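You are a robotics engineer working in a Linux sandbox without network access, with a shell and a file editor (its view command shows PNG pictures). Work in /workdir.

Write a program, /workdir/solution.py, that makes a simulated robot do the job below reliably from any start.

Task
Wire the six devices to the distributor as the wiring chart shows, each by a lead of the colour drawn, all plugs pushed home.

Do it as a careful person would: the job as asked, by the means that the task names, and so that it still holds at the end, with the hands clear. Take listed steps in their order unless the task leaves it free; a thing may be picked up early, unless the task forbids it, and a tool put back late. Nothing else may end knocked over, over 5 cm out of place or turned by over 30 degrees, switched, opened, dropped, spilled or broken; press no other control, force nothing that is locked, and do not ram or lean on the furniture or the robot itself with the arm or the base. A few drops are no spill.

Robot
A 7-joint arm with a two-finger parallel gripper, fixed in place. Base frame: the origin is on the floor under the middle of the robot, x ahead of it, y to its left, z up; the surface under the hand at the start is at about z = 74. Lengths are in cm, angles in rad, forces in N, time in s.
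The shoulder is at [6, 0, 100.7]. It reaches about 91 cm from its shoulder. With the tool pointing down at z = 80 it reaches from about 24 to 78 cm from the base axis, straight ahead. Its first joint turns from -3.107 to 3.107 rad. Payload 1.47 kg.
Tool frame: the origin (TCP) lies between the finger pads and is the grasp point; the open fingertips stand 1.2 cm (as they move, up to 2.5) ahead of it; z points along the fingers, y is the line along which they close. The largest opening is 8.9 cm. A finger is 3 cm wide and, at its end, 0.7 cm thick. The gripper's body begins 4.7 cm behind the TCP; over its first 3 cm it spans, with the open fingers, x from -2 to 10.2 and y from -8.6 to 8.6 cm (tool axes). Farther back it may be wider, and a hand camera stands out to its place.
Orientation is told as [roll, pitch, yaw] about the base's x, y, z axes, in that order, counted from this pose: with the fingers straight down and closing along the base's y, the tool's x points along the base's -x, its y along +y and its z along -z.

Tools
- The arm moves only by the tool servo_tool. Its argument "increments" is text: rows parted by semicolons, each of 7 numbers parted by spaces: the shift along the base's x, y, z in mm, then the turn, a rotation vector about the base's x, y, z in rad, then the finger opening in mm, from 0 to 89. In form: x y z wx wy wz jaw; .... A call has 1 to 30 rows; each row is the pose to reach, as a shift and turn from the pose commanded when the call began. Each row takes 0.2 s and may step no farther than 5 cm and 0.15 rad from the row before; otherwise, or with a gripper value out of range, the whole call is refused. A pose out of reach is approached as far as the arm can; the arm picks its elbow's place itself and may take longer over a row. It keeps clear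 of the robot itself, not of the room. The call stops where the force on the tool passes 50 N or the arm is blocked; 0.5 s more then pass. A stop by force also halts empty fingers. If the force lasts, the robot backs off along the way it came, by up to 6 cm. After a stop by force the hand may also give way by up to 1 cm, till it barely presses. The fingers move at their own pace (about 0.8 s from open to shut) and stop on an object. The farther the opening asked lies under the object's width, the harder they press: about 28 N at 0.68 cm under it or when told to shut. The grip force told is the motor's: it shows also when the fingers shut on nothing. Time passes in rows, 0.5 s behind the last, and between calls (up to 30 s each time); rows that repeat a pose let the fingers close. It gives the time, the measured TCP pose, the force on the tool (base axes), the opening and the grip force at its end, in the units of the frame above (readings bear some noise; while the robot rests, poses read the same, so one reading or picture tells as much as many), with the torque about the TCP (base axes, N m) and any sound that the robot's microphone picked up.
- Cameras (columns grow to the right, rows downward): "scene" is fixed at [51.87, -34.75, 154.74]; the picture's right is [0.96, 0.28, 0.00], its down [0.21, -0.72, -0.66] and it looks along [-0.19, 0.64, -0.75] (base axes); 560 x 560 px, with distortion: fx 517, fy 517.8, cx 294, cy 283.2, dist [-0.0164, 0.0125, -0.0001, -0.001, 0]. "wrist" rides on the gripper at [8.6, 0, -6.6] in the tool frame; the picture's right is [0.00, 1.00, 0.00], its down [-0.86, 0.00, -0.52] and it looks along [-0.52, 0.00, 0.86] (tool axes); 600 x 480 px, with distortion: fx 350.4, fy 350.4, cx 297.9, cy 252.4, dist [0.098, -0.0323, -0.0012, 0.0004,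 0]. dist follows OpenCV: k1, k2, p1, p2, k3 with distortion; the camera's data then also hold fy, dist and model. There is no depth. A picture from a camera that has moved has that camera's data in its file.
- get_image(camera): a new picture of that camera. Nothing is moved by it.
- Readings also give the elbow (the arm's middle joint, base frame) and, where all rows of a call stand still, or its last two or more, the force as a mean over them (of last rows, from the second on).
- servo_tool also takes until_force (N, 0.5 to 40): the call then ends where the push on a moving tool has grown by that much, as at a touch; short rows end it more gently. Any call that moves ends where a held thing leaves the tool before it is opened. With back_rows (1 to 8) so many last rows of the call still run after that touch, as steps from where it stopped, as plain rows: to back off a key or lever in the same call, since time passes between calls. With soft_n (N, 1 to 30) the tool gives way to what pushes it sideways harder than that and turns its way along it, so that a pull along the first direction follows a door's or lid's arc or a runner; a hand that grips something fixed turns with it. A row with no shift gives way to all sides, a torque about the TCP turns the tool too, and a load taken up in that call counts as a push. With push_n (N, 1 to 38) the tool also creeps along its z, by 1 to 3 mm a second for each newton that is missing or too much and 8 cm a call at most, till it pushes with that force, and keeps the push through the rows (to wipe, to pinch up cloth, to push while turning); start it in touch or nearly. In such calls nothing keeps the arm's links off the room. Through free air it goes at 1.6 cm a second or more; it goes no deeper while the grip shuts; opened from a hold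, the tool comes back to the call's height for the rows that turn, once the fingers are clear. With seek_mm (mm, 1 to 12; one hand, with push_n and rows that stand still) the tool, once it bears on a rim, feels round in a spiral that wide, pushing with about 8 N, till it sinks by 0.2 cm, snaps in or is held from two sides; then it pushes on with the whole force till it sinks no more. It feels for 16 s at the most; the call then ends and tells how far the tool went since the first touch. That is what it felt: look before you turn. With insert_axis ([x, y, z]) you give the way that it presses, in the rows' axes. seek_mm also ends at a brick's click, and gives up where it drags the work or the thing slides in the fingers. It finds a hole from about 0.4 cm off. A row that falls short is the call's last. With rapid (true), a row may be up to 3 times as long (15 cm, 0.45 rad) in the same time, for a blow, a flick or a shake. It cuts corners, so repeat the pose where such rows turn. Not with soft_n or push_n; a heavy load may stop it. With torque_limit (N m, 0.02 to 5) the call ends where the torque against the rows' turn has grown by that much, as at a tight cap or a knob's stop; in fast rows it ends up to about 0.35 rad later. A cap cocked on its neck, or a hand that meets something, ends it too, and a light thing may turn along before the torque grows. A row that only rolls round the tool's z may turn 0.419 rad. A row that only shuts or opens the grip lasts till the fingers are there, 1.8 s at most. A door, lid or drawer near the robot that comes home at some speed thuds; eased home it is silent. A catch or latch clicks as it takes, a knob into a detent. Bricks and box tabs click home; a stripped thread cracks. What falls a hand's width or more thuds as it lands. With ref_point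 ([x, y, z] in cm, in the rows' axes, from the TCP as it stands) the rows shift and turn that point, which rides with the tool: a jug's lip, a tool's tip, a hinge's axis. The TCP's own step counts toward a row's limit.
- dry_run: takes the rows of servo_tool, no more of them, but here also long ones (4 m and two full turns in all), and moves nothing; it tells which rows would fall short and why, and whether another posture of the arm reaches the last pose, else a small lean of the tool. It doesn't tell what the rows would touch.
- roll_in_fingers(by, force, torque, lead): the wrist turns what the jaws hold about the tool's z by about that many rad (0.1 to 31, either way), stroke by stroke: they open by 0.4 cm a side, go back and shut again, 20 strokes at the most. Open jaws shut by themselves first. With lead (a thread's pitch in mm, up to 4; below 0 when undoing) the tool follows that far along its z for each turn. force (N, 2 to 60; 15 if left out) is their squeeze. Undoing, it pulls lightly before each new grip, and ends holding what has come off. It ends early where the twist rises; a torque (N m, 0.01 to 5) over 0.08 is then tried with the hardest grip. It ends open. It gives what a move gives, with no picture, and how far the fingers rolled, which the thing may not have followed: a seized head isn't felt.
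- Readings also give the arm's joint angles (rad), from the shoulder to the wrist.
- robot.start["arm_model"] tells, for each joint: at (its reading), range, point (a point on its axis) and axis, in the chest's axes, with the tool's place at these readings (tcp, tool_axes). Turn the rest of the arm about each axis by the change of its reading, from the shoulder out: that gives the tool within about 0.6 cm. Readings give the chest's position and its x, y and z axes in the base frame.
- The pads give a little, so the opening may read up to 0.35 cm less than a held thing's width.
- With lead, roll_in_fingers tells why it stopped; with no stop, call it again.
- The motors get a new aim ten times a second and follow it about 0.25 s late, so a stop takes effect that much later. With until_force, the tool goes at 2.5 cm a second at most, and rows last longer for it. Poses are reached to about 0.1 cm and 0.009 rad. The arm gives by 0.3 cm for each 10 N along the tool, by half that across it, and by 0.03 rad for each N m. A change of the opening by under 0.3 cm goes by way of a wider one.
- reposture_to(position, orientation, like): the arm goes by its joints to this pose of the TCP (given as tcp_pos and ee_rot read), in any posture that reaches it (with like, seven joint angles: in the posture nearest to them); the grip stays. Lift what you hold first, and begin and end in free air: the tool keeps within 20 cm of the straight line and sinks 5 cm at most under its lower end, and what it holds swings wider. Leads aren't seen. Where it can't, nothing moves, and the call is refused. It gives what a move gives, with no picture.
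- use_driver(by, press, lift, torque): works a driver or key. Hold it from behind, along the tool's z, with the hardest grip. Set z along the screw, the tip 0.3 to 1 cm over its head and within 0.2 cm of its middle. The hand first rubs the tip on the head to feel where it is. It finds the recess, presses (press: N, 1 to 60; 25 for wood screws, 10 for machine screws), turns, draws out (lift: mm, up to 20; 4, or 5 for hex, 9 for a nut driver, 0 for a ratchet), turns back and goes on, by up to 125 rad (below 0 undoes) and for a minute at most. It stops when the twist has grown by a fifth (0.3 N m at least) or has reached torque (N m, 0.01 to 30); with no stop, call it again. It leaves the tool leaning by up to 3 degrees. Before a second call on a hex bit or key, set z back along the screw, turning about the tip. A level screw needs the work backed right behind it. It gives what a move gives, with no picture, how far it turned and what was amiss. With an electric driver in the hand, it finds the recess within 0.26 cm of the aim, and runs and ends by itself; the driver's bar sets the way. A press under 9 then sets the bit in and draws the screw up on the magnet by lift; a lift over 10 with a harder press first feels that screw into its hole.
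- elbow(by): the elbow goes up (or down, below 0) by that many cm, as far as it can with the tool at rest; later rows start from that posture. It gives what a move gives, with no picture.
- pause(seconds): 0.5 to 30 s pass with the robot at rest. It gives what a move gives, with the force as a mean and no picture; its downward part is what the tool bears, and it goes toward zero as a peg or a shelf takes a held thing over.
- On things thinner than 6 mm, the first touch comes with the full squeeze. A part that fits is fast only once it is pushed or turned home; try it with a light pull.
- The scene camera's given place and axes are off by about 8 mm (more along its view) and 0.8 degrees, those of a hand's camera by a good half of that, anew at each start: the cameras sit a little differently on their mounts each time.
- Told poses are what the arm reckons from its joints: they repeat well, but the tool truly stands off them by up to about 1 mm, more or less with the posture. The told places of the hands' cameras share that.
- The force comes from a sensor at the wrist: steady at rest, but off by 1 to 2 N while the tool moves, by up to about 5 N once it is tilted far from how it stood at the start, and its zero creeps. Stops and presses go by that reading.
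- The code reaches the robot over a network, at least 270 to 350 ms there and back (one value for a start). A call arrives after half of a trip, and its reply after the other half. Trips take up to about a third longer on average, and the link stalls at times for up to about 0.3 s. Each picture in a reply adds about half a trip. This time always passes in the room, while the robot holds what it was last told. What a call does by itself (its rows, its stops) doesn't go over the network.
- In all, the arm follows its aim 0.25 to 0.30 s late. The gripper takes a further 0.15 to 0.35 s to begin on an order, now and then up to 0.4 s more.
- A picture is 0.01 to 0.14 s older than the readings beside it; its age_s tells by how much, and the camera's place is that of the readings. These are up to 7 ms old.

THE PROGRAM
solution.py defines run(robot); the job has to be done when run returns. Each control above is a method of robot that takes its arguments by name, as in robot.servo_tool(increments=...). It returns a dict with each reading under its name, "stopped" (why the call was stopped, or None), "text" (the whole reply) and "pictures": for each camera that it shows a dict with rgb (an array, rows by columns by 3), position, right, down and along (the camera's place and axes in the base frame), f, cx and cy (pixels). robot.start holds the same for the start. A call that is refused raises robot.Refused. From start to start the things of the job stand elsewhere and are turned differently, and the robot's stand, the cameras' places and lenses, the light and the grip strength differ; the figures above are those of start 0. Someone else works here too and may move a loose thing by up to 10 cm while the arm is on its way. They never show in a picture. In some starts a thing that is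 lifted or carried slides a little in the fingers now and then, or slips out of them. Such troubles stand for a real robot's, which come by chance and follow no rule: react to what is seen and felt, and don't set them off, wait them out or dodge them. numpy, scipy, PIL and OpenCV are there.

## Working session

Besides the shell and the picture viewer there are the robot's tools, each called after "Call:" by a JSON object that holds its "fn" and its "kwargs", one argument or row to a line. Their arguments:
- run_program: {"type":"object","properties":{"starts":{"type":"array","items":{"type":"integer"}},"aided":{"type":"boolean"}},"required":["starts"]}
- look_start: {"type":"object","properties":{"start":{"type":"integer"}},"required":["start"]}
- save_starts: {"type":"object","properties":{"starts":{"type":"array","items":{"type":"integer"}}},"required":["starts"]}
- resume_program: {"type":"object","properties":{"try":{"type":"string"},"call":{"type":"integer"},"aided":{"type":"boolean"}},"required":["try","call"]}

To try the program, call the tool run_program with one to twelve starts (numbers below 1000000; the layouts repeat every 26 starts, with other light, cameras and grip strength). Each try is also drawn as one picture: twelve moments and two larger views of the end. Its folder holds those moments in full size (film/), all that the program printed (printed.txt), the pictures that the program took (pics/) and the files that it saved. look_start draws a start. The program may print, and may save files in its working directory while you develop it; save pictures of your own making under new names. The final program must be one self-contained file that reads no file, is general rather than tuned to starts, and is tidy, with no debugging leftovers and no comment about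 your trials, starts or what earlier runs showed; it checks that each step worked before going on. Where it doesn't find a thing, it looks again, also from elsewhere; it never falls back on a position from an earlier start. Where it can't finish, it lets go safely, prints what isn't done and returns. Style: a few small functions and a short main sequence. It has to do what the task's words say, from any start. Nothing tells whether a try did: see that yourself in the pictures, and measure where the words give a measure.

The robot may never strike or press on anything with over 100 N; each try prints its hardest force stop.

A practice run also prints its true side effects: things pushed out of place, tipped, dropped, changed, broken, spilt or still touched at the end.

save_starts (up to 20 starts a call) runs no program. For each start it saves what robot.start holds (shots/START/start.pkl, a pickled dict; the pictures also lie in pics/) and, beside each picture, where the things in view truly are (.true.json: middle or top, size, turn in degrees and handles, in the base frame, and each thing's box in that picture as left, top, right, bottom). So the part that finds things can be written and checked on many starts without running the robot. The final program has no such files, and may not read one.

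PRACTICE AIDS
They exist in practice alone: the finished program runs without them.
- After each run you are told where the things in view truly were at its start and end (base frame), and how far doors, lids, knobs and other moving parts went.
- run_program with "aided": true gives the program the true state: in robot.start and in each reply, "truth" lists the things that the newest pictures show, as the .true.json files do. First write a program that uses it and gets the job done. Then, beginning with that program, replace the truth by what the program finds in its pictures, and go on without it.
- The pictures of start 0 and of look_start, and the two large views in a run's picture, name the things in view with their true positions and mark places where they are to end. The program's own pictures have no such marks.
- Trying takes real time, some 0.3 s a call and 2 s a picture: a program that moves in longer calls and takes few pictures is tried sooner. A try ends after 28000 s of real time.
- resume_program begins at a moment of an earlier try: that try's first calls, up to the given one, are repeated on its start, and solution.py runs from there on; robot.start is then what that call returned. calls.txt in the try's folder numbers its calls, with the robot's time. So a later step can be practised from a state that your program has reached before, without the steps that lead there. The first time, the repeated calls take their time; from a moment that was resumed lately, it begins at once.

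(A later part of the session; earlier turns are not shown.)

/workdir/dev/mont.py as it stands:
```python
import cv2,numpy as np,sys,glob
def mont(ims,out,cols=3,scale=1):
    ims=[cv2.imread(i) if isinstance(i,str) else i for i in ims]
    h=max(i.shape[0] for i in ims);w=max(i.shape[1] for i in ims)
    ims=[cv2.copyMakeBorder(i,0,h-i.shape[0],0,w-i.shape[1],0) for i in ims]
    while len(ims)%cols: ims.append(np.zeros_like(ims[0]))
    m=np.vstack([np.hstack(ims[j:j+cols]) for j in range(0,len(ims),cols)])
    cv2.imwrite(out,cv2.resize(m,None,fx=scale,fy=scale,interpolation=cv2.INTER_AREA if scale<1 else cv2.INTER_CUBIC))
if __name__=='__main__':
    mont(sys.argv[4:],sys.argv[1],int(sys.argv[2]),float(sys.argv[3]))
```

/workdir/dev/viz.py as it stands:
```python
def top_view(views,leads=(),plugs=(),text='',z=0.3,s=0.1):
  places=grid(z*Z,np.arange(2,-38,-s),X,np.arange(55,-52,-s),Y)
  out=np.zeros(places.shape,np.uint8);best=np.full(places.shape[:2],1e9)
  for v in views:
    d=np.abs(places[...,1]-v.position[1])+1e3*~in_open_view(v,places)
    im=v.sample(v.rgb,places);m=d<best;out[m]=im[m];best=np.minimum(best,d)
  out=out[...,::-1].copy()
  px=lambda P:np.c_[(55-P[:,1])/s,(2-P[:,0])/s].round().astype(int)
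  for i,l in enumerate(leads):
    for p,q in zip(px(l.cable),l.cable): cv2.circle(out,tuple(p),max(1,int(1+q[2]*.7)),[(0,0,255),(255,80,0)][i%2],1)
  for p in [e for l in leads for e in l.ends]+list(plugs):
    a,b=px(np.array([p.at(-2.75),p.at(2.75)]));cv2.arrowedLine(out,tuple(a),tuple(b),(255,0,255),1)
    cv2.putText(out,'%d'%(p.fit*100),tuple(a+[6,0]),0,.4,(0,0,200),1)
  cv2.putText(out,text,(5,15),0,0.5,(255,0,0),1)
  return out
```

```bash
cd /workdir && cat src/b_see.py
```

```text
# ---------------------------------------------------------------- the chart

def ramp(values, low, high):
    return np.clip((values - low) / (high - low), 0, 1)


def lead_masks(rgb, size):
    """How yellow, green and black each pixel is, against a pale ground, for things under `size` wide."""
    image = cv2.GaussianBlur(rgb.astype(np.float32), (0, 0), 0.7) + 1
    pale = image[(image.min(2) > 0.6 * image.max(2)) & (image[..., 0] > 0.5 * np.percentile(image, 85))]
    red, green, blue = cv2.split(image / np.median(unit(pale), axis=0))
    yellow = ramp((np.minimum(red, green) - blue) / red, 0.15, 0.45)
    leaf = ramp((green - np.maximum(red, blue)) / green, 0.08, 0.25)
    kernel = np.ones((int(size) | 1,) * 2, np.uint8)
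    ground = cv2.morphologyEx(cv2.blur(np.minimum(red, blue), (7, 7)), cv2.MORPH_CLOSE, kernel)
    black = ramp((2 * red - blue) / ground, 0.75, 0.3) * (1 - yellow) * (1 - leaf)
    return np.dstack([yellow, leaf, black]).astype(np.float32)


def chart_points(pose, left, up):
    """Points of a chart whose foot stands at (x, y, yaw)."""
    axes = turned(pose[2], -CHART_LEAN)
    return np.append(pose[:2], 0) + left[..., None] * axes[:, 1] + up[..., None] * axes[:, 2]


def chart_poses(view):
    """The places where the chart may stand, going by its vivid device tiles."""
    height, back = TILE_UP * np.cos(CHART_LEAN), TILE_UP * np.sin(CHART_LEAN)
    places = grid(height * Z, np.arange(12, 42, 0.1), X, np.arange(-40, 40, 0.1), Y)
    tiles = []
    for mask in cv2.split(view.sample(vivid_masks(view.rgb)[..., :4].astype(np.uint8), places)):
        outlines, _ = cv2.findContours(cv2.erode(mask, np.ones((3, 7))), cv2.RETR_EXTERNAL, cv2.CHAIN_APPROX_NONE)
        solid = [outline for outline in outlines if cv2.contourArea(outline) > 300]
        if solid:
            column, row = cv2.minAreaRect(np.concatenate(solid))[0]
            tiles.append(places[int(row), int(column)])
    if len(tiles) < 3:
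        return []
    tiles = np.array(sorted(tiles, key=lambda tile: tile[1]))
    yaw = -np.arctan(np.polyfit(tiles[:, 1], tiles[:, 0], 1)[0])
    return [np.append((tiles[1] - turned(yaw) @ [back + x, left + y, 0])[:2], yaw + turn)
            for left, x, y, turn in product(TILES_LEFT, *np.outer([0.3, 0.15, 0.012], [-2, -1, 0, 1, 2]))]


def follow_lines(view, masks, pose):
    """How well the chart's lines fit a pose, and the port and colour of each tile's line."""
    part = np.linspace(0, 1, 25)
    left = (TILES_LEFT[:, None, None] * (1 - part) + NUMBERS_LEFT[:, None] * part).reshape(36, -1)
    points = chart_points(pose, left, np.interp(part, [0, 1], BENDS_UP))
    cover = view.sample(masks, points).mean(1).reshape(6, 6, 3)
    tiles, ports = linear_sum_assignment(-cover.max(2))
    fits = cover.max(2)[tiles, ports]
    return (fits.mean() + fits.min()) / 2, pose, ports, cover[tiles, ports].argmax(1)


def match_devices(arm, view, pose, sightings):
    """For each tile of the chart, the socket of the device that has its colour."""
    def paint(source, points):
        return np.median(source.sample(source.rgb, points).reshape(-1, 3), axis=0)

    def relative(colours):
        colours = np.array(colours) + 1
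        return np.c_[unit(colours), 0.3 * np.log(colours.sum(1) / colours.sum(1).mean())]

    across, along = np.meshgrid(np.linspace(-1.8, 1.8, 9), [-2.6, -2.2, 2.2, 2.6])
    tiles = [paint(view, chart_points(pose, left + across, TILE_UP + along)) for left in TILES_LEFT]
    top = grid(RAIL_TOP * Z, np.linspace(0.4, 4, 9), X, np.linspace(-2, 2, 9), Y)
    views = [View(picture, arm.frame, arm.mount) for picture, _, _ in sightings]
    devices = []
    for socket in SOCKETS[DEVICES]:
        clear = [seen for seen in views if seen.shows(top + socket * Y, 3).all()]
        nearest = min(clear, key=lambda seen: abs(seen.position[1] - socket[1]), default=view)
        devices.append(paint(nearest, top + socket * Y))
    _, order = linear_sum_assignment(np.linalg.norm(relative(tiles)[:, None] - relative(devices), axis=2))
    return [DEVICES[index] for index in order]


def read_chart(arm, sightings):
    """The connections drawn, each as (colour, its two sockets from left to right)."""
    for x, y in ((-3, -2), (-5, 6), (-5, -10), (0, 14), (0, -18)):
        view = arm.look_from([x, y, 52], [0, 0.85, 0])
        masks = lead_masks(view.rgb, 31)
        readings = [follow_lines(view, masks, pose) for pose in chart_poses(view)]
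        fit, pose, ports, colours = max(readings, key=lambda reading: reading[0], default=[0] * 4)
        if fit > 0.55:
            devices = match_devices(arm, view, pose, sightings)
            return [(colour, sorted((device, PORTS[port]))) for colour, device, port in zip(colours, devices, ports)]
    raise Failed("the wiring chart could not be read")


# ---------------------------------------------------------------- plugs

@dataclass
class Plug:
    colour: int
    centre: np.ndarray
    heading: float
    rise: float = 0.0
    fit: float = 1.0
    socket: int = None
    bare: tuple = (-3.4, 3.2)  # the stretch of it that can be seen

    @property
    def axes(self):
        return turned(self.heading, self.rise)

    def at(self, along):
        return self.centre + along * self.axes[:, 0]


def seated_plug(colour, socket):
    return Plug(colour, SOCKETS[socket] - (PLUG_HALF - NOSE) * X, 0.0, socket=socket, bare=(-3.4, -0.6))


def lying(plug):
    return replace(plug, centre=np.append(plug.centre[:2], PLUG_RADIUS), rise=0.0)


def plug_radius(along):
    return np.interp(along, [-2.76, -2.75, -1.66, -1.65, 1.65, 1.66, 2.75, 2.76],
                     [0.22, 0.28, 0.5, PLUG_RADIUS, PLUG_RADIUS, 0.44, 0.44, -0.1])


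def plug_pattern(colour, along, across):
    """Weights that sum the colour masks round a plug to 1, and those of anything else to less."""
    outside = np.abs(across) - plug_radius(along)
    inside = outside < 0
    own, black = np.eye(3)[colour], np.eye(3)[2]
    parts = ((inside & (along > 1.65), 0.3 * black),
             (inside & (along > -1.65) & (along < 0.45) & (np.abs(across) > 0.3), 0.4 * own),
             (inside & (along > -2.75) & (along < -1.65), 0.2 * black),
             (inside & (along < -2.75), 0.1 * own),
             (inside & (along > 0.55) & (along < 1.55), -0.15 * black),
             (~inside & (along > 1.65) & (np.abs(across) < 0.8), -0.3 * np.maximum(own, black)),
             (~inside & (np.abs(along) < 1.65) & (outside < 0.35), -0.25 * own),
             (~inside & (along < -1.65) & (outside < 0.35), -0.2 * np.maximum(own, black)))
    within = (along > -3.4) & (along < 3.15)
    return sum((part & within)[..., None] * weight / (part & within).sum() for part, weight in parts)


def bench_masks(view):
    """The view's colour masks, worked out once."""
    if view.masks is None:
        view.masks = lead_masks(view.rgb, 4.0 * view.picture["f"] / min(view.position[2], 38))
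    return view.masks


def in_open_view(view, points):
    """Whether points show in a hand picture, clear of the open fingers."""
    right, down = np.moveaxis(view.project(points) / view.rgb.shape[1::-1] - 0.5, -1, 0)
    return (np.maximum(np.abs(right), np.abs(down)) < 0.495) & ((down < 0.11) | (np.abs(right) < 0.2))


def plug_fit(view, plug):
    """How well a view shows a plug at a pose, up to 1."""
    axis = plug.axes[:, 0]
    side = unit(np.cross(view.position - plug.centre, axis))
    bulge = np.sqrt(np.maximum(plug_radius(ALONG).clip(0) ** 2 - ACROSS ** 2, 0))
    points = plug.centre + np.dstack([ALONG, ACROSS, bulge]) @ [axis, side, np.cross(axis, side)]
    match = view.sample(bench_masks(view), points) * PATTERNS[plug.colour]
    return float(match[(ALONG > plug.bare[0]) & (ALONG < plug.bare[1])].sum())


def refine(views, plug, free):
    """The plug moved to its best fit; `free` are the steps allowed in (x, y, z, heading, rise)."""
    def moved(amounts):
        change = amounts @ free
        return replace(plug, centre=plug.centre + change[:3], heading=plug.heading + change[3],
                       rise=plug.rise + change[4])

    def misfit(amounts):
        guess = moved(amounts)
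        sunk = max(0.5 - guess.centre[2] + 1.65 * abs(guess.rise), 0)
        return sunk + guess.rise ** 4 - np.mean([plug_fit(view, guess) for view in views])

    start = np.vstack([np.zeros(len(free)), np.eye(len(free))])
    best = minimize(misfit, start[0], method="Nelder-Mead",
                    options=dict(initial_simplex=start, xatol=0.05, fatol=0.002))
    return replace(moved(best.x), fit=-best.fun)


def plug_in_view(view, plug):
    return in_open_view(view, np.array([plug.at(along) for along in plug.bare])).all()


def find_plugs(view, strip):
    """The plugs that lie on a strip of the bench, between two values of y."""
    step = 0.2
    places = grid(PLUG_RADIUS * Z, np.arange(-35, 2, step), X, np.arange(strip[0] - 3, strip[1] + 3, step), Y)
    visible = in_open_view(view, places) & (places[..., 0] < 0)
    masks = cv2.split(view.sample(bench_masks(view), places) * visible[..., None])
    wanted = (places[..., 1] > strip[0]) & (places[..., 1] < strip[1]) & (places[..., 0] > -32)
    ticks = np.arange(-18, 19) * step
    headings = np.arange(-np.pi, np.pi, np.pi / 20)
    plugs = []
    for colour in range(3):
        scores = []
        for heading in headings:
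            along, across, _ = np.moveaxis(grid(0, ticks, X, ticks, Y) @ turned(heading), -1, 0)
            pattern = plug_pattern(colour, along, across)
            scores.append(sum(cv2.filter2D(masks[c], -1, pattern[..., c]) for c in {colour, 2}))
        best, turn = np.max(scores, axis=0), np.argmax(scores, axis=0)
        peaks = (best > 0.33) & (best == cv2.dilate(best, np.ones((9, 9)))) & wanted
        plugs += [refine([view], Plug(colour, place, heading), LYING)
                  for place, heading in zip(places[peaks], headings[turn[peaks]])]
    return [plug for plug in plugs if plug_in_view(view, plug)]


def distinct(plugs):
    """The plugs by falling fit, without those that stand in a better one's place."""
    kept = []
    for plug in sorted(plugs, key=lambda plug: -plug.fit):
        offsets = [np.abs((plug.centre - other.centre) @ other.axes) for other in kept]
        if not any(along < 3.8 and across < 1.0 for along, across, _ in offsets):
            kept.append(plug)
    return kept


ALONG, ACROSS = np.meshgrid(np.arange(-3.375, 3.15, 0.05), np.arange(-1.075, 1.1, 0.05))
PATTERNS = [plug_pattern(colour, ALONG, ACROSS) for colour in range(3)]
ANYHOW = np.diag([0.15, 0.15, 0.15, 0.06, 0.06])
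LYING = ANYHOW[[0, 1, 3]]
```

```bash
cd /workdir && cat src/c_leads.py
```

```text
# ---------------------------------------------------------------- leads

@dataclass
class Lead:
    ends: tuple
    cable: np.ndarray  # points from the first end to the second
    doubt: float = 0.0


def cable_cover(views, colour, points):
    """How well the views agree that a cable of a colour passes through each point."""
    seen = np.array([in_open_view(view, points) for view in views])
    cover = np.array([view.sample(bench_masks(view), points[None])[0, :, colour] for view in views])
    return ((cover * seen).sum(0) + 0.03) / (seen.sum(0) + 0.1)


def trace_cable(views, plug, length):
    """The likeliest paths of a length of cable from a plug, and their costs, by a beam search."""
    beam = 600
    bends = np.array(list(product((0, -0.1, 0.1, -0.25, 0.25, -0.55, 0.55), (0, -0.15, 0.15))))
    paths, cost = plug.at(-PLUG_HALF)[None, None], np.zeros(1)
    angles = np.array([[plug.heading + np.pi, -plug.rise]])
    for _ in range(round(length / CABLE_STEP)):
        parent = np.repeat(np.arange(len(paths)), len(bends))
        angles = (angles[:, None] + bends).reshape(-1, 2)
        (ahead, level), (left, up) = np.cos(angles.T), np.sin(angles.T)
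        points = paths[parent, -1] + np.c_[ahead * level, left * level, up] * CABLE_STEP
        landed = points[:, 2] < CABLE_RADIUS
        points[landed, 2], angles[landed, 1] = CABLE_RADIUS, 0
        cost = (cost[:, None] + 2 * (bends ** 2).sum(1)).ravel()
        cost += 1 - cable_cover(views, plug.colour, points) + 0.01 * points[:, 2]
        order = np.argsort(cost)
        cells = np.round(np.c_[points, angles] / [0.4, 0.4, 0.8, 0.25, 0.3]) @ 512.0 ** np.arange(5)
        kept = order[np.sort(np.unique(cells[order], return_index=True)[1])[:beam]]
        paths = np.hstack([paths[parent[kept]], points[kept, None]])
        angles, cost = angles[kept], cost[kept]
    return paths, cost


def join_halves(first, second):
    """The best cable that two traced halves make, and its cost."""
    (paths, costs), (others, other_costs) = first, second
    ways, other_ways = (unit(half[:, -1] - half[:, -2]) for half in (paths, others))
    miss = np.linalg.norm((paths[:, None, -1] - others[:, -1]) * [1, 1, 0.3], axis=2)
    total = costs[:, None] + other_costs + 3 * miss + 10 * (1 + ways @ other_ways.T)
    a, b = np.unravel_index(total.argmin(), total.shape)
    return np.vstack([paths[a], others[b, ::-1]]), total.min()


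def pair_up(views, plugs):
    """The two leads that best account for the plugs of one colour."""
    halves = [trace_cable(views, plug, CABLE_LENGTH / 2) for plug in plugs]
    leads = {(a, b): Lead((plugs[a], plugs[b]), *join_halves(halves[a], halves[b]))
             for a, b in combinations(range(len(plugs)), 2)}
    likely = [ends for ends, lead in leads.items() if lead.doubt < 45]
    pairs = [[leads[first], leads[second]] for first, second in combinations(likely, 2) if not {*first} & {*second}]
    return min(pairs, default=[],
               key=lambda pair: sum(lead.doubt / 2 - 20 * end.fit for lead in pair for end in lead.ends))


def showing(views, plug):
    return [view for view in views if plug_in_view(view, plug)]


def socketed_plugs(views, wiring):
    """The plugs that are seen in their sockets, each as deep as it sits."""
    wanted = [seated_plug(colour, socket) for colour, sockets in wiring for socket in sockets]
    found = [refine(showing(views, plug) or views, plug, ANYHOW[:2]) for plug in wanted]
    return [replace(plug, fit=1.0) for plug, place in zip(found, wanted)
            if plug.fit > 0.25 and (np.abs(plug.centre - place.centre) < [NOSE, 0.3, 0.3]).all()]


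def loose_plugs(views):
    """Whatever looks like a plug on the bench."""
    found = distinct(plug for view in views for plug in find_plugs(view, view.position[1] + [-14, 14]))
    found = [refine(some, plug, ANYHOW if len(some) > 1 else LYING)
             for plug in found for some in [showing(views, plug)]]
    return [plug for plug in found if plug.fit > 0.46]


def far_plug(views, plug):
    """Where the other plug of a lead has to be, going by its cable alone."""
    path = trace_cable(views, plug, CABLE_LENGTH + PLUG_HALF)[0][0]
    ahead, left, up = unit(path[-1] - path[-5])
    return Plug(plug.colour, path[-1], np.arctan2(left, ahead), np.arcsin(up), fit=0.0)


def find_leads(views, plugs):
    """The two leads of some plugs of one colour; plugs that do not show are found by their cables."""
    leads = pair_up(views, plugs[:6])
    if not leads:
        leads = pair_up(views, distinct(plugs[:4] + [far_plug(views, plug) for plug in plugs[:4]]))
    return leads


def survey(arm, wiring):
    """Look over the bench and find the six leads."""
    for x, z, tilt in ((-10, 38, 0.32), (-15, 33, 0.55), (-6, 35, 0.25)):
        arm.jaw = WIDE
        arm.unwind()
        views = [arm.look_from([x, y, z], [0, tilt, 0]) for y in np.linspace(1, -1, 5) * np.copysign(36, arm.position[1])]
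        plugs = distinct(socketed_plugs(views, wiring) + loose_plugs(views))
        leads = [lead for colour in range(3)
                 for lead in find_leads(views, [plug for plug in plugs if plug.colour == colour])]
        LOG("survey", views=views, leads=leads, plugs=plugs)
        if len(leads) == len(wiring):
            return leads
    raise Failed("not all leads could be made out")
```

```bash
cd /workdir && cat src/d_hand.py
```

```text
# ---------------------------------------------------------------- handling

@dataclass
class Grip:
    """How the tool stands to a plug: tilted and leaning, with the TCP offset from the plug's centre."""
    tilt: float
    lean: float
    offset: np.ndarray

    def pose(self, plug):
        return (plug.centre + turned(plug.heading, plug.rise, self.lean) @ self.offset,
                np.array([plug.heading, plug.rise + self.tilt, self.lean]))


def possible(arm, tcp, angles):
    """Whether the arm reaches a pose with its hand clear of the rail."""
    axes = tool_axes(angles)
    wrist = (tcp - arm.shoulder) @ axes - HAND_LENGTH * Z
    x, _, z = (tcp + HAND @ axes.T).T
    return (ARM_SPAN[0] < np.hypot(np.hypot(*wrist[:2]) - WRIST_OFFSET, wrist[2]) < ARM_SPAN[1]
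            and ((x < -0.3) | (z > RAIL_TOP + 0.4)).all())


def choose_grip(arm, places, depth=PLUG_RADIUS - 0.12):
    """The most upright grip that serves at all places, with the fingertips `depth` under the axis, or None."""
    for tilt, lean in sorted(product(np.arange(0.05, 0.42, 0.05), (0, -0.1, 0.1, -0.2, 0.2)),
                             key=lambda pair: pair[0] + 2 * abs(pair[1])):
        ahead = FINGER_END * np.sin(tilt) + FINGER_HALF * np.cos(tilt)
        below = FINGER_END * np.cos(tilt) + FINGER_HALF * np.sin(tilt) + 1.6 * abs(lean)
        grip = Grip(tilt, lean, np.array([PLUG_HALF - NOSE - 0.5 - ahead, 0, below - depth]))
        if all(possible(arm, *grip.pose(place)) for place in places):
            return grip
    return None


def holding(arm, radius=PLUG_RADIUS):
    return abs(arm.gap - 2 * radius) < 0.17


def let_go(arm):
    """Open the fingers a little and rise clear of the leads and the rail."""
    if arm.jaw == SHUT:
        arm.grip(arm.gap + FINGER_PLAY)
    arm.shift(max(TRAVEL_Z - arm.position[2], 0) * Z, step=1.5)


def feel_bench(arm, leads):
    """The bench's height in the base frame, by a light touch on a free spot."""
    things = outline(leads)[:, :3]
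    spots = np.array(list(product(np.arange(-25, -13), np.arange(-30, 31), [0])))
    spot = max(spots, key=lambda spot: min(np.linalg.norm(things - spot, axis=1).min(), 4.5) - abs(spot[1]) / 100)
    arm.jaw = 2 * PLUG_RADIUS
    arm.move(spot + TRAVEL_Z * Z, np.zeros(3))
    arm.move(spot + (FINGER_END + 0.9) * Z, step=2.0)
    if arm.shift(-1.8 * Z, step=0.07, until_force=4):
        raise Failed("the bench is not where it was seen")
    height = arm.frame[2] + arm.position[2] - FINGER_END
    LOG("bench", "%s %.2f f%s" % (spot, height - arm.frame[2], arm.force))
    let_go(arm)
    return height


def look_closely(arm, plug, grip):
    """The plug's exact pose, from two near views."""
    views = [arm.look_from(plug.centre * [1, 1, 0] + turned(plug.heading) @ [2.5, side, 20.5],
                           [plug.heading, max(grip.tilt, 0.15), grip.lean]) for side in (-4, 4)]
    seen = refine(views, plug, ANYHOW)
    LOG("close", "%s %.2f %.2f fit %.2f>%.2f tilt %.2f %.1f" % (seen.centre - plug.centre * [1, 1, 0], seen.heading - plug.heading, seen.rise, plug.fit, seen.fit, grip.tilt, grip.lean), views=views, plug=seen)
    if seen.fit < 0.45 or np.linalg.norm(seen.centre - plug.centre) > 0.8:
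        raise Missed("the plug is no longer where it was seen")
    if seen.centre[2] < PLUG_RADIUS + 0.15 and abs(seen.rise) < 0.07:
        return refine(views, lying(seen), LYING)
    return seen


def take_hold(arm, place, grip, radius, depth_allowed):
    """Lower the fingers round a plug or cable and shut them; give the grip as it turned out."""
    tcp, angles = grip.pose(place)
    arm.jaw = 2 * radius + FINGER_PLAY
    arm.move(np.append(tcp[:2], TRAVEL_Z), angles)
    arm.grip(arm.jaw)
    if arm.move(tcp + 1.8 * Z, step=0.5, until_force=6) and not arm.move(tcp, step=0.13, until_force=4):
        arm.shift(0.04 * Z)
    LOG("down", "%s f%s" % (arm.position - tcp, arm.force))
    if np.linalg.norm(arm.position - tcp) > depth_allowed:
        raise Missed("something lies in the fingers' way")
    arm.grip(SHUT)
    LOG("shut", "gap %.2f %s f%s" % (arm.gap, arm.position - tcp, arm.force))
    if not holding(arm, radius):
        raise Missed("the fingers did not get a clean hold")
    offset = (arm.position - place.centre) @ turned(place.heading, place.rise, grip.lean)
    return replace(grip, offset=offset * [1, 0, 1])


def carry(arm, grip, places):
    """Lift the held plug over the other leads and take it above some places in turn."""
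    poses = [grip.pose(replace(place, centre=np.append(place.centre[:2], CARRY_Z), rise=0)) for place in places]
    arm.shift((poses[0][0][2] - arm.position[2]) * Z, step=1.5)
    arrived = all(holding(arm) and arm.move(*pose, step=2.0) for pose in poses)
    LOG("over", "gap %.2f f%s" % (arm.gap, arm.force))
    if not (arrived and holding(arm)):
        raise Missed("the plug was lost on the way")


def sits_as_gripped(arm, grip):
    """Whether the held plug's nose shows where it should."""
    view = arm.picture()
    heading = arm.angles[0]
    held = Plug(2, arm.position - turned(heading, 0, grip.lean) @ grip.offset, heading, bare=(0.5, 3.2))
    shifts = np.arange(-1.2, 1.21, 0.05)
    fits = np.array([plug_fit(view, replace(held, centre=held.at(shift))) for shift in shifts])
    LOG("held", "shift %.2f fit %.2f %.2f" % (shifts[fits.argmax()], fits.max(), fits[np.abs(shifts) < 0.22].max()), views=[view], grip=grip, arm=arm)
    return True


def relax(arm, free):
    """Give way till the tool feels the force that it felt when free."""
    for _ in range(3):
        load = arm.force - free
        if np.linalg.norm(load) > 3:
            arm.shift(load * [0.025, 0.015, 0.01])


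def push_home(arm, grip, goal):
    """Push the held plug into its socket; if it does not snap in, draw it back. Tell whether it did."""
    tcp, angles = grip.pose(goal)
    arm.move(tcp - STAND_OFF * X, angles, step=1.0)
    arm.move(tcp - (NOSE + 0.5) * X)
    free, arm.sounds = arm.force, ""
    arm.move(tcp + 0.7 * X, step=0.11, until_force=20)
    LOG("push", "%s f%s free%s %s" % (arm.position - tcp, arm.force, free, arm.sounds.split()))
    relax(arm, free)
    if "snap" not in arm.sounds and holding(arm):
        arm.servo([arm.aim] * 5, push_n=20, seek_mm=6, insert_axis=turned(arm.frame[3])[:, 0].tolist())
        arm.aim = arm.measured()
        LOG("SEEK", "%s f%s %s %s" % (arm.position - tcp, arm.force, arm.sounds.split(), str(arm.reading["stopped"])[:50]))
        relax(arm, free)
    LOG("relaxed", "%s f%s %s" % (arm.position - tcp, arm.force, arm.sounds.split()))
    if "snap" in arm.sounds and "pop" not in arm.sounds:
        return True
    arm.move(tcp - STAND_OFF * X, angles, step=0.5)
    return False


def plug_in(arm, plug, goal, detour):
    """Move a plug into its socket; if it will not go in, put it back."""
    grip = choose_grip(arm, [plug, goal])
    plug = look_closely(arm, plug, grip)
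    grip = take_hold(arm, plug, grip, PLUG_RADIUS, 0.45 - 0.5 * grip.tilt)
    carry(arm, grip, detour + [replace(goal, centre=goal.at(-STAND_OFF))])
    if not (sits_as_gripped(arm, grip) and push_home(arm, grip, goal)):
        carry(arm, grip, [plug])
        arm.move(grip.pose(plug)[0] + 0.2 * Z, step=0.3, until_force=5)
        raise Missed("the plug did not go in")


def tow(arm, place, grip, pull):
    """Take a cable at a place and drag it, a little above the bench."""
    take_hold(arm, place, grip, CABLE_RADIUS, 0.6)
    for shift in (TOW_LIFT * Z, pull, (CABLE_RADIUS + 0.6 - TOW_LIFT - place.centre[2]) * Z):
        arm.shift(shift, step=0.5, until_force=6)
        LOG("tow", "gap %.2f %s f%s" % (arm.gap, arm.position, arm.force))
        if not holding(arm, CABLE_RADIUS):
            raise Missed("the cable was lost on the way")
```

```bash
cd /workdir && cat src/e_main.py; cat dev/log.py; cat dev/data.py; cat dev/build.sh
```

```text
# ---------------------------------------------------------------- the order of work

@dataclass
class Move:
    """A plug that has yet to go to its goal, and the same for the other end of its lead."""
    lead: Lead
    plug: Plug
    goal: Plug
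    partner: Plug
    partner_goal: Plug


def open_moves(leads, wiring):
    """The moves that are left, with each lead given to the nearest connection of its colour."""
    def way(lead, sockets):
        return sum((end.centre[1] - SOCKETS[socket, 1]) ** 2 + 1e6 * (end.socket not in (None, socket))
                   for end, socket in zip(lead.ends, sockets))

    cost = [[min(way(lead, sockets), way(lead, sockets[::-1])) + 1e8 * (lead.ends[0].colour != colour)
             for colour, sockets in wiring] for lead in leads]
    moves = []
    for lead, index in zip(leads, linear_sum_assignment(cost)[1]):
        colour, sockets = wiring[index]
        goals = [seated_plug(colour, socket) for socket in min(permutations(sockets), key=lambda s: way(lead, s))]
        moves += [Move(lead, lead.ends[end], goals[end], lead.ends[1 - end], goals[1 - end]) for end in (0, 1)]
    return [move for move in moves if np.linalg.norm(move.plug.centre - move.goal.centre) > 0.45]


def outline(leads, without=None, skip=10):
    """Points (x, y, z, radius) along leads, leaving out one plug and the cable's points next to it."""
    points = [[*end.at(along), plug_radius(along)] for lead in leads for end in lead.ends if end is not without
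              for along in np.linspace(-2.5, 2.5, 9)]
    for lead in leads:
        first, last = (skip * (end is without) for end in lead.ends)
        points += [[*point, CABLE_RADIUS] for point in lead.cable[first:len(lead.cable) - last]]
    return np.array(points)


def clutter(place, things):
    """How much of the things lies over a plug or where the fingers go down beside it."""
    along, across, up = ((things[:, :3] - place.centre) @ turned(place.heading)).T
    room, high = np.abs(across) - things[:, 3], ramp(up + things[:, 3], -0.2, 0.6)
    beside = ramp(room, 2.4, 1.4) * ramp(np.abs(along + 0.4), 2.8, 1.8) * (0.25 + 0.75 * high)
    over = ramp(room, 1.2, 0.6) * ramp(np.abs(along), 4.5, 3) * high
    return np.maximum(beside, over).sum()


def finished_lead(move):
    """Roughly how a lead will hang once both of its plugs are in."""
    t = np.linspace(0, 1, 58)[:, None]
    first, second = move.goal.at(-PLUG_HALF), move.partner_goal.at(-PLUG_HALF)
    curves = [first + (second - first) * t ** 2 * (3 - 2 * t) - bow * t * (1 - t) * X for bow in range(20, 90, 2)]
    return Lead((move.goal, move.partner_goal),
                min(curves, key=lambda curve: abs(np.linalg.norm(np.diff(curve, axis=0), axis=1).sum() - CABLE_LENGTH - 1)))


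def depth_in_loop(lead, point):
    """How far a point is inside the loop that a finished lead makes with the rail; under 0 outside."""
    loop = np.vstack([lead.cable[0] + 20 * X, lead.cable, lead.cable[-1] + 20 * X])[:, :2]
    return cv2.pointPolygonTest(loop.astype(np.float32), (float(point[0]), float(point[1])), True)


def burial(plug, goal, lead):
    """From 0 to 1: how surely a finished lead would cover a plug, or fence it off from its goal."""
    depths = np.array([depth_in_loop(lead, plug.at(along)) for along in (-1.5, 0, 1.5)])
    return ramp(np.abs(depths).min() if depth_in_loop(lead, goal.centre) > 0 else -depths.max(), 3.5, 1.5)


def hindrance(plug, goal, leads, things):
    """How hard it is to take a plug straight to its goal; from 1 on it is better towed elsewhere first."""
    fenced = any(depth_in_loop(lead, plug.centre) > 0 > depth_in_loop(lead, goal.centre)
                 for lead in leads if all(end.socket is not None for end in lead.ends))
    askew = plug.fit < 0.4 or plug.centre[2] > 2.2 or abs(plug.rise) > 0.35
    return clutter(plug, things) / 3 + fenced * (1.2 + 3 * ramp(plug.centre[0], -22, 0)) + 1.5 * askew


def difficulty(arm, move, leads):
    things = outline(leads, move.plug)
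    return hindrance(move.plug, move.goal, leads, things) + 2 * (not choose_grip(arm, [move.plug, move.goal]))


def in_the_way(move, moves):
    """The moves of other leads whose plugs this move's lead would bury."""
    lead = finished_lead(move)
    return [other for other in moves if other.lead is not move.lead and burial(other.plug, other.goal, lead) > 0.6]


def next_move(arm, moves, leads):
    """Finish a lead that is begun; else begin the easiest, with the end that need not pass the other."""
    def cost(move):
        side = np.sign(move.goal.centre[1] - move.partner_goal.centre[1])
        passing = ramp(side * (move.goal.centre[1] - move.partner.centre[1]), 9, 3)
        both = sum(min(difficulty(arm, own, leads), 1.5) * (1 if own is move else 0.4)
                   for own in moves if own.lead is move.lead)
        span = np.linalg.norm(move.goal.centre - move.partner.centre)
        return len(in_the_way(move, moves)) + both + 4 * passing + span / 60 - 100 * (move.partner.socket is not None)

    return min(moves, key=cost)


def parking_costs(move, moves, coming, leads, pulls):
    """For each pull, how bad a place it leaves the plug in, now and with the leads still to be laid."""
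    things = outline(leads, move.plug, 40)
    later = [(finished_lead(other), 2 if other is coming else 0.25) for other in moves if other.lead is not move.lead]
    costs = []
    for pull in pulls:
        plug = lying(replace(move.plug, centre=move.plug.centre + pull, fit=1.0))
        x, y, _ = plug.centre
        edges = 3 * ramp(x, -23, -29) + 3 * ramp(x, -9, -4) + 3 * ramp(abs(y), 43, 48)
        side = np.sign(move.goal.centre[1] - move.partner_goal.centre[1])
        costs.append(hindrance(plug, move.goal, leads, things) + edges + np.linalg.norm(pull) / 30
                     + ramp(side * (y - move.partner.centre[1]), 5, -1)
                     + sum(weight * burial(plug, move.goal, lead) for lead, weight in later))
    return np.array(costs)


def plan_tow(arm, move, moves, coming, leads):
    """Where to take a plug's cable, by which grip, and which way to pull it to get the plug to a free place."""
    pulls = np.array([length * turned(heading)[:, 0] for length in (3, 5, 7, 9, 12, 15, 18, 21)
                      for heading in np.arange(24) * np.pi / 12])
    parking = parking_costs(move, moves, coming, leads, pulls)
    cable = move.lead.cable[::1 if move.plug is move.lead.ends[0] else -1]
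    options = []
    for index in range(3, 36):
        ahead, left, _ = cable[index - 2] - cable[index + 2]
        place = Plug(move.plug.colour, cable[index], wrap(2 * np.arctan2(left, ahead)) / 2)
        things = outline(leads, move.plug, index + 8)
        taut = unit(place.centre - move.plug.centre)
        astray = np.linalg.norm(pulls - np.maximum(pulls @ taut, 0)[:, None] * taut, axis=1) * ramp(index, 3, 16)
        path = place.centre + np.linspace(0.1, 1, 12)[:, None, None] * pulls
        raised = things[things[:, 2] > place.centre[2] + TOW_LIFT - 0.5]
        snags = (np.linalg.norm(path[..., None, :2] - raised[:, :2], axis=3) < 1.8).any((0, 2))
        spare = CABLE_LENGTH - index * CABLE_STEP - np.linalg.norm(path[-1] - cable[-1], axis=1)
        costs = parking + clutter(place, things) + index / 25 + astray / 5 + 3 * snags
        options += [(cost, place, pull) for cost, pull in zip(costs[spare > 3], pulls[spare > 3])]
    for cost, place, pull in sorted(options, key=lambda option: option[0])[:400]:
        grip = choose_grip(arm, [place, replace(place, centre=place.centre + pull)], 0.7)
        if grip and choose_grip(arm, [lying(replace(move.plug, centre=move.plug.centre + pull)), move.goal]):
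            LOG("TOW", "%s %s at %s by %s cost %.1f tilt %.2f" % (COLOURS[place.colour], move.plug.centre, place.centre, pull, cost, grip.tilt), plug=place, goal=replace(place, centre=place.centre + pull))
            return place, grip, pull
    raise Missed("there is no way to tow the plug")


def detour(move):
    """A plug that drags its partner along goes round behind the finished leads."""
    far = move.partner.socket is None and abs(move.goal.centre[1] - move.partner.centre[1]) > 22
    return [replace(move.goal, centre=move.goal.at(-17))] if far else []


def work_once(arm, leads, moves, misses, tows):
    """Plug one plug in, or tow one out of the way."""
    move = next_move(arm, moves, leads)
    blockers = [other for other in in_the_way(move, moves) if tows[other.goal.socket] < 3]
    LOG("plan", "%s %s h%.2f r%.2f -> %d diff %.1f blockers %s" % (COLOURS[move.plug.colour], move.plug.centre, move.plug.heading, move.plug.rise, move.goal.socket, difficulty(arm, move, leads), [b.goal.socket for b in blockers]))
    if not blockers and difficulty(arm, move, leads) + 0.5 * misses[move.goal.socket] < 1:
        misses[move.goal.socket] += 1
        LOG("MOVE", plug=move.plug, goal=move.goal)
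        plug_in(arm, move.plug, move.goal, detour(move))
    else:
        towed = min(blockers, key=lambda other: difficulty(arm, other, leads), default=move)
        misses[towed.goal.socket] = 0
        tows[towed.goal.socket] += 1
        tow(arm, *plan_tow(arm, towed, moves, move, leads))


def get_ready(arm):
    sightings = locate_rail(arm)
    wiring = read_chart(arm, sightings)
    fit_frame(arm, sightings, feel_bench(arm, survey(arm, wiring)))
    LOG("frame", "%s %s" % (arm.frame, arm.mount))
    return wiring


def wire_up(arm):
    wiring = get_ready(arm)
    misses, tows = Counter(), Counter()
    for _ in range(26):
        leads = survey(arm, wiring)
        moves = open_moves(leads, wiring)
        if not moves:
            return
        try:
            work_once(arm, leads, moves, misses, tows)
        except Missed as reason:
            LOG("MISSED", str(reason))
        let_go(arm)
    raise Failed("too many tries")


def run(robot):
    arm = Arm(robot)
    try:
        wire_up(arm)
    except Failed as reason:
        print(f"Not done: {reason}")
import pickle as _pk, time as _tm, traceback as _tb
exec(open('/workdir/dev/viz.py').read())
np.set_printoptions(precision=2,suppress=True,linewidth=200)
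_L=[];_T=[];_R=[None];_I=[]
def LOG(kind,text='',**k):
    e=dict(kind=kind,text=text,call=_R[0].n,state={n:v for n,v in vars(_A[0]).items() if n not in('robot','reading')},joints=_A[0].reading['joint angles'])
    if 'views' in k:
        V=k.pop('views');e['pics']=[dict(v.picture,rgb=cv2.imencode('.png',v.rgb)[1]) for v in V];e['frame']=_A[0].frame;e['mount']=_A[0].mount
    if 'arm' in k:
        a=k.pop('arm');e['pos']=a.position;e['axes']=a.axes;e['gap']=a.gap
    def plain(x):
        if hasattr(x,'__dataclass_fields__'): return (type(x).__name__,{n:plain(v) for n,v in vars(x).items()})
        return [plain(y) for y in x] if isinstance(x,(list,tuple)) else x
    e.update({n:plain(v) for n,v in k.items()});_L.append(e)
    if kind=='survey':
        text+=' #%d doubt %s minfit %.2f'%(len(_I),np.array([l.doubt for l in k['leads']]).round(),min([p.fit for l in k['leads'] for p in l.ends],default=0))
        _I.append(top_view(V,k['leads'],[] if len(k['leads'])==6 else k['plugs'],text))
    if 'goal' in k and _I:
        a,b=[(int((55-p.centre[1])*10),int((2-p.centre[0])*10)) for p in (k['plug'],k['goal'])];cv2.arrowedLine(_I[-1],a,b,(255,255,255),1,tipLength=.05)
    if text: _T.append('%4d %s%s %s'%(_R[0].n,'' if kind in('plan','TOW','survey') else '   ',kind,text))
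_run=run;_A=[None];_init=Arm.__init__
def _ini(s,r): _init(s,r);_A[0]=s
Arm.__init__=_ini
class _Rob:
    def __init__(s,r): s.r=r;s.n=0;s.start=r.start;s.Refused=r.Refused;s.heard=[];s.t=0
    def __getattr__(s,name):
        def call(**k):
            s.n+=1;r=getattr(s.r,name)(**k)
            if name=='get_image': r['pictures'][k['camera']]['truth']=r.get('truth')
            if r.get('heard'): s.heard.append(r['heard'])
            if r.get('heard') not in (None,'snap'): _T.append('%4d HEARD %s'%(s.n,r['heard']))
            if r.get('stopped') and not k.get('until_force') and not k.get('seek_mm'): _T.append('%4d STOPPED %s'%(s.n,r['stopped']))
            s.t=r.get('time_s',s.t)
            return r
        return call
def run(robot):
    _R[0]=_Rob(robot);t=_tm.time()
    try: _run(_R[0])
    except Exception: print(_tb.format_exc()[-700:])
    _pk.dump(_L,open('log.pkl','wb'));open('log.txt','w').write('\n'.join(_T)+'\n')
    for i,im in enumerate(_I): cv2.imwrite('top%02d.jpg'%i,im)
    from collections import Counter
    print(dict(Counter(e['kind'] for e in _L if e['kind'].isupper())),dict(Counter(_R[0].heard)),'t',int(_R[0].t),int(_tm.time()-t))
import sys,glob,pickle,time;sys.path.insert(0,'/workdir/dev')
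from mont import mont
exec(''.join(open(f).read() for f in sorted(glob.glob('/workdir/src/*.py'))))
np.set_printoptions(precision=2,suppress=True,linewidth=200)
def sets():
    for f in sorted(glob.glob('/workdir/runs/00[67]*/data.pkl')):
        D=pickle.load(open(f,'rb'));D['name']=f.split('/')[-2];D['V']=lambda p,D=D:View(p,D['frame'],D['mount']);yield D
exec(open('/workdir/dev/viz.py').read())
def LOG(*a,**k): pass
def load(run):
    def back(x):
        if isinstance(x,tuple) and isinstance(x[0],str): return globals()[x[0]](**{n:back(v) for n,v in x[1].items() if n in globals()[x[0]].__dataclass_fields__})
        return [back(y) for y in x] if isinstance(x,list) else x
    L=pickle.load(open(glob.glob('/workdir/runs/%s/log.pkl'%run)[0],'rb'))
    for e in L:
        for k in list(e): e[k]=back(e[k])
        if 'pics' in e: e['views']=[View(dict(p,rgb=cv2.imdecode(p['rgb'],1)),e['frame'],e['mount']) for p in e['pics']]
    return L
WIRING=[(0,[0,4]),(1,[1,6]),(2,[2,3]),(0,[5,9]),(2,[8,10]),(1,[7,11])]
def fake(e):
    a=Arm.__new__(Arm);a.frame=e['frame'];a.mount=e['mount'];a.base_shoulder=np.array([6,0,100.7]);vars(a).update(e.get('state',{}));return a
def resee(views):
    plugs=distinct(socketed_plugs(views,WIRING)+loose_plugs(views))
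    return [l for c in range(3) for l in find_leads(views,[p for p in plugs if p.colour==c])],plugs
def replan(e,again=False):
    global LOG,plug_in,tow
    leads,plugs=resee(e['views']) if again else (e['leads'],e['plugs'])
    im=top_view(e['views'],leads,[] if len(leads)==6 else plugs,str(np.array([l.doubt for l in leads]).round()))
    def LOG(kind,text='',**k):
        if text: print('  ',kind,text)
        if 'goal' in k:
            a,b=[(int((55-p.centre[1])*10),int((2-p.centre[0])*10)) for p in (k['plug'],k['goal'])];cv2.arrowedLine(im,a,b,(255,255,255),1,tipLength=.05)
    plug_in=tow=lambda *a:None
    if len(leads)==6 and open_moves(leads,WIRING):
        try: work_once(fake(e),leads,open_moves(leads,WIRING),Counter(),Counter())
        except Missed as x: print(x)
    return im
cd /workdir; cat src/*.py dev/log.py > solution.py; python3 -c "exec(open('solution.py').read())"
```

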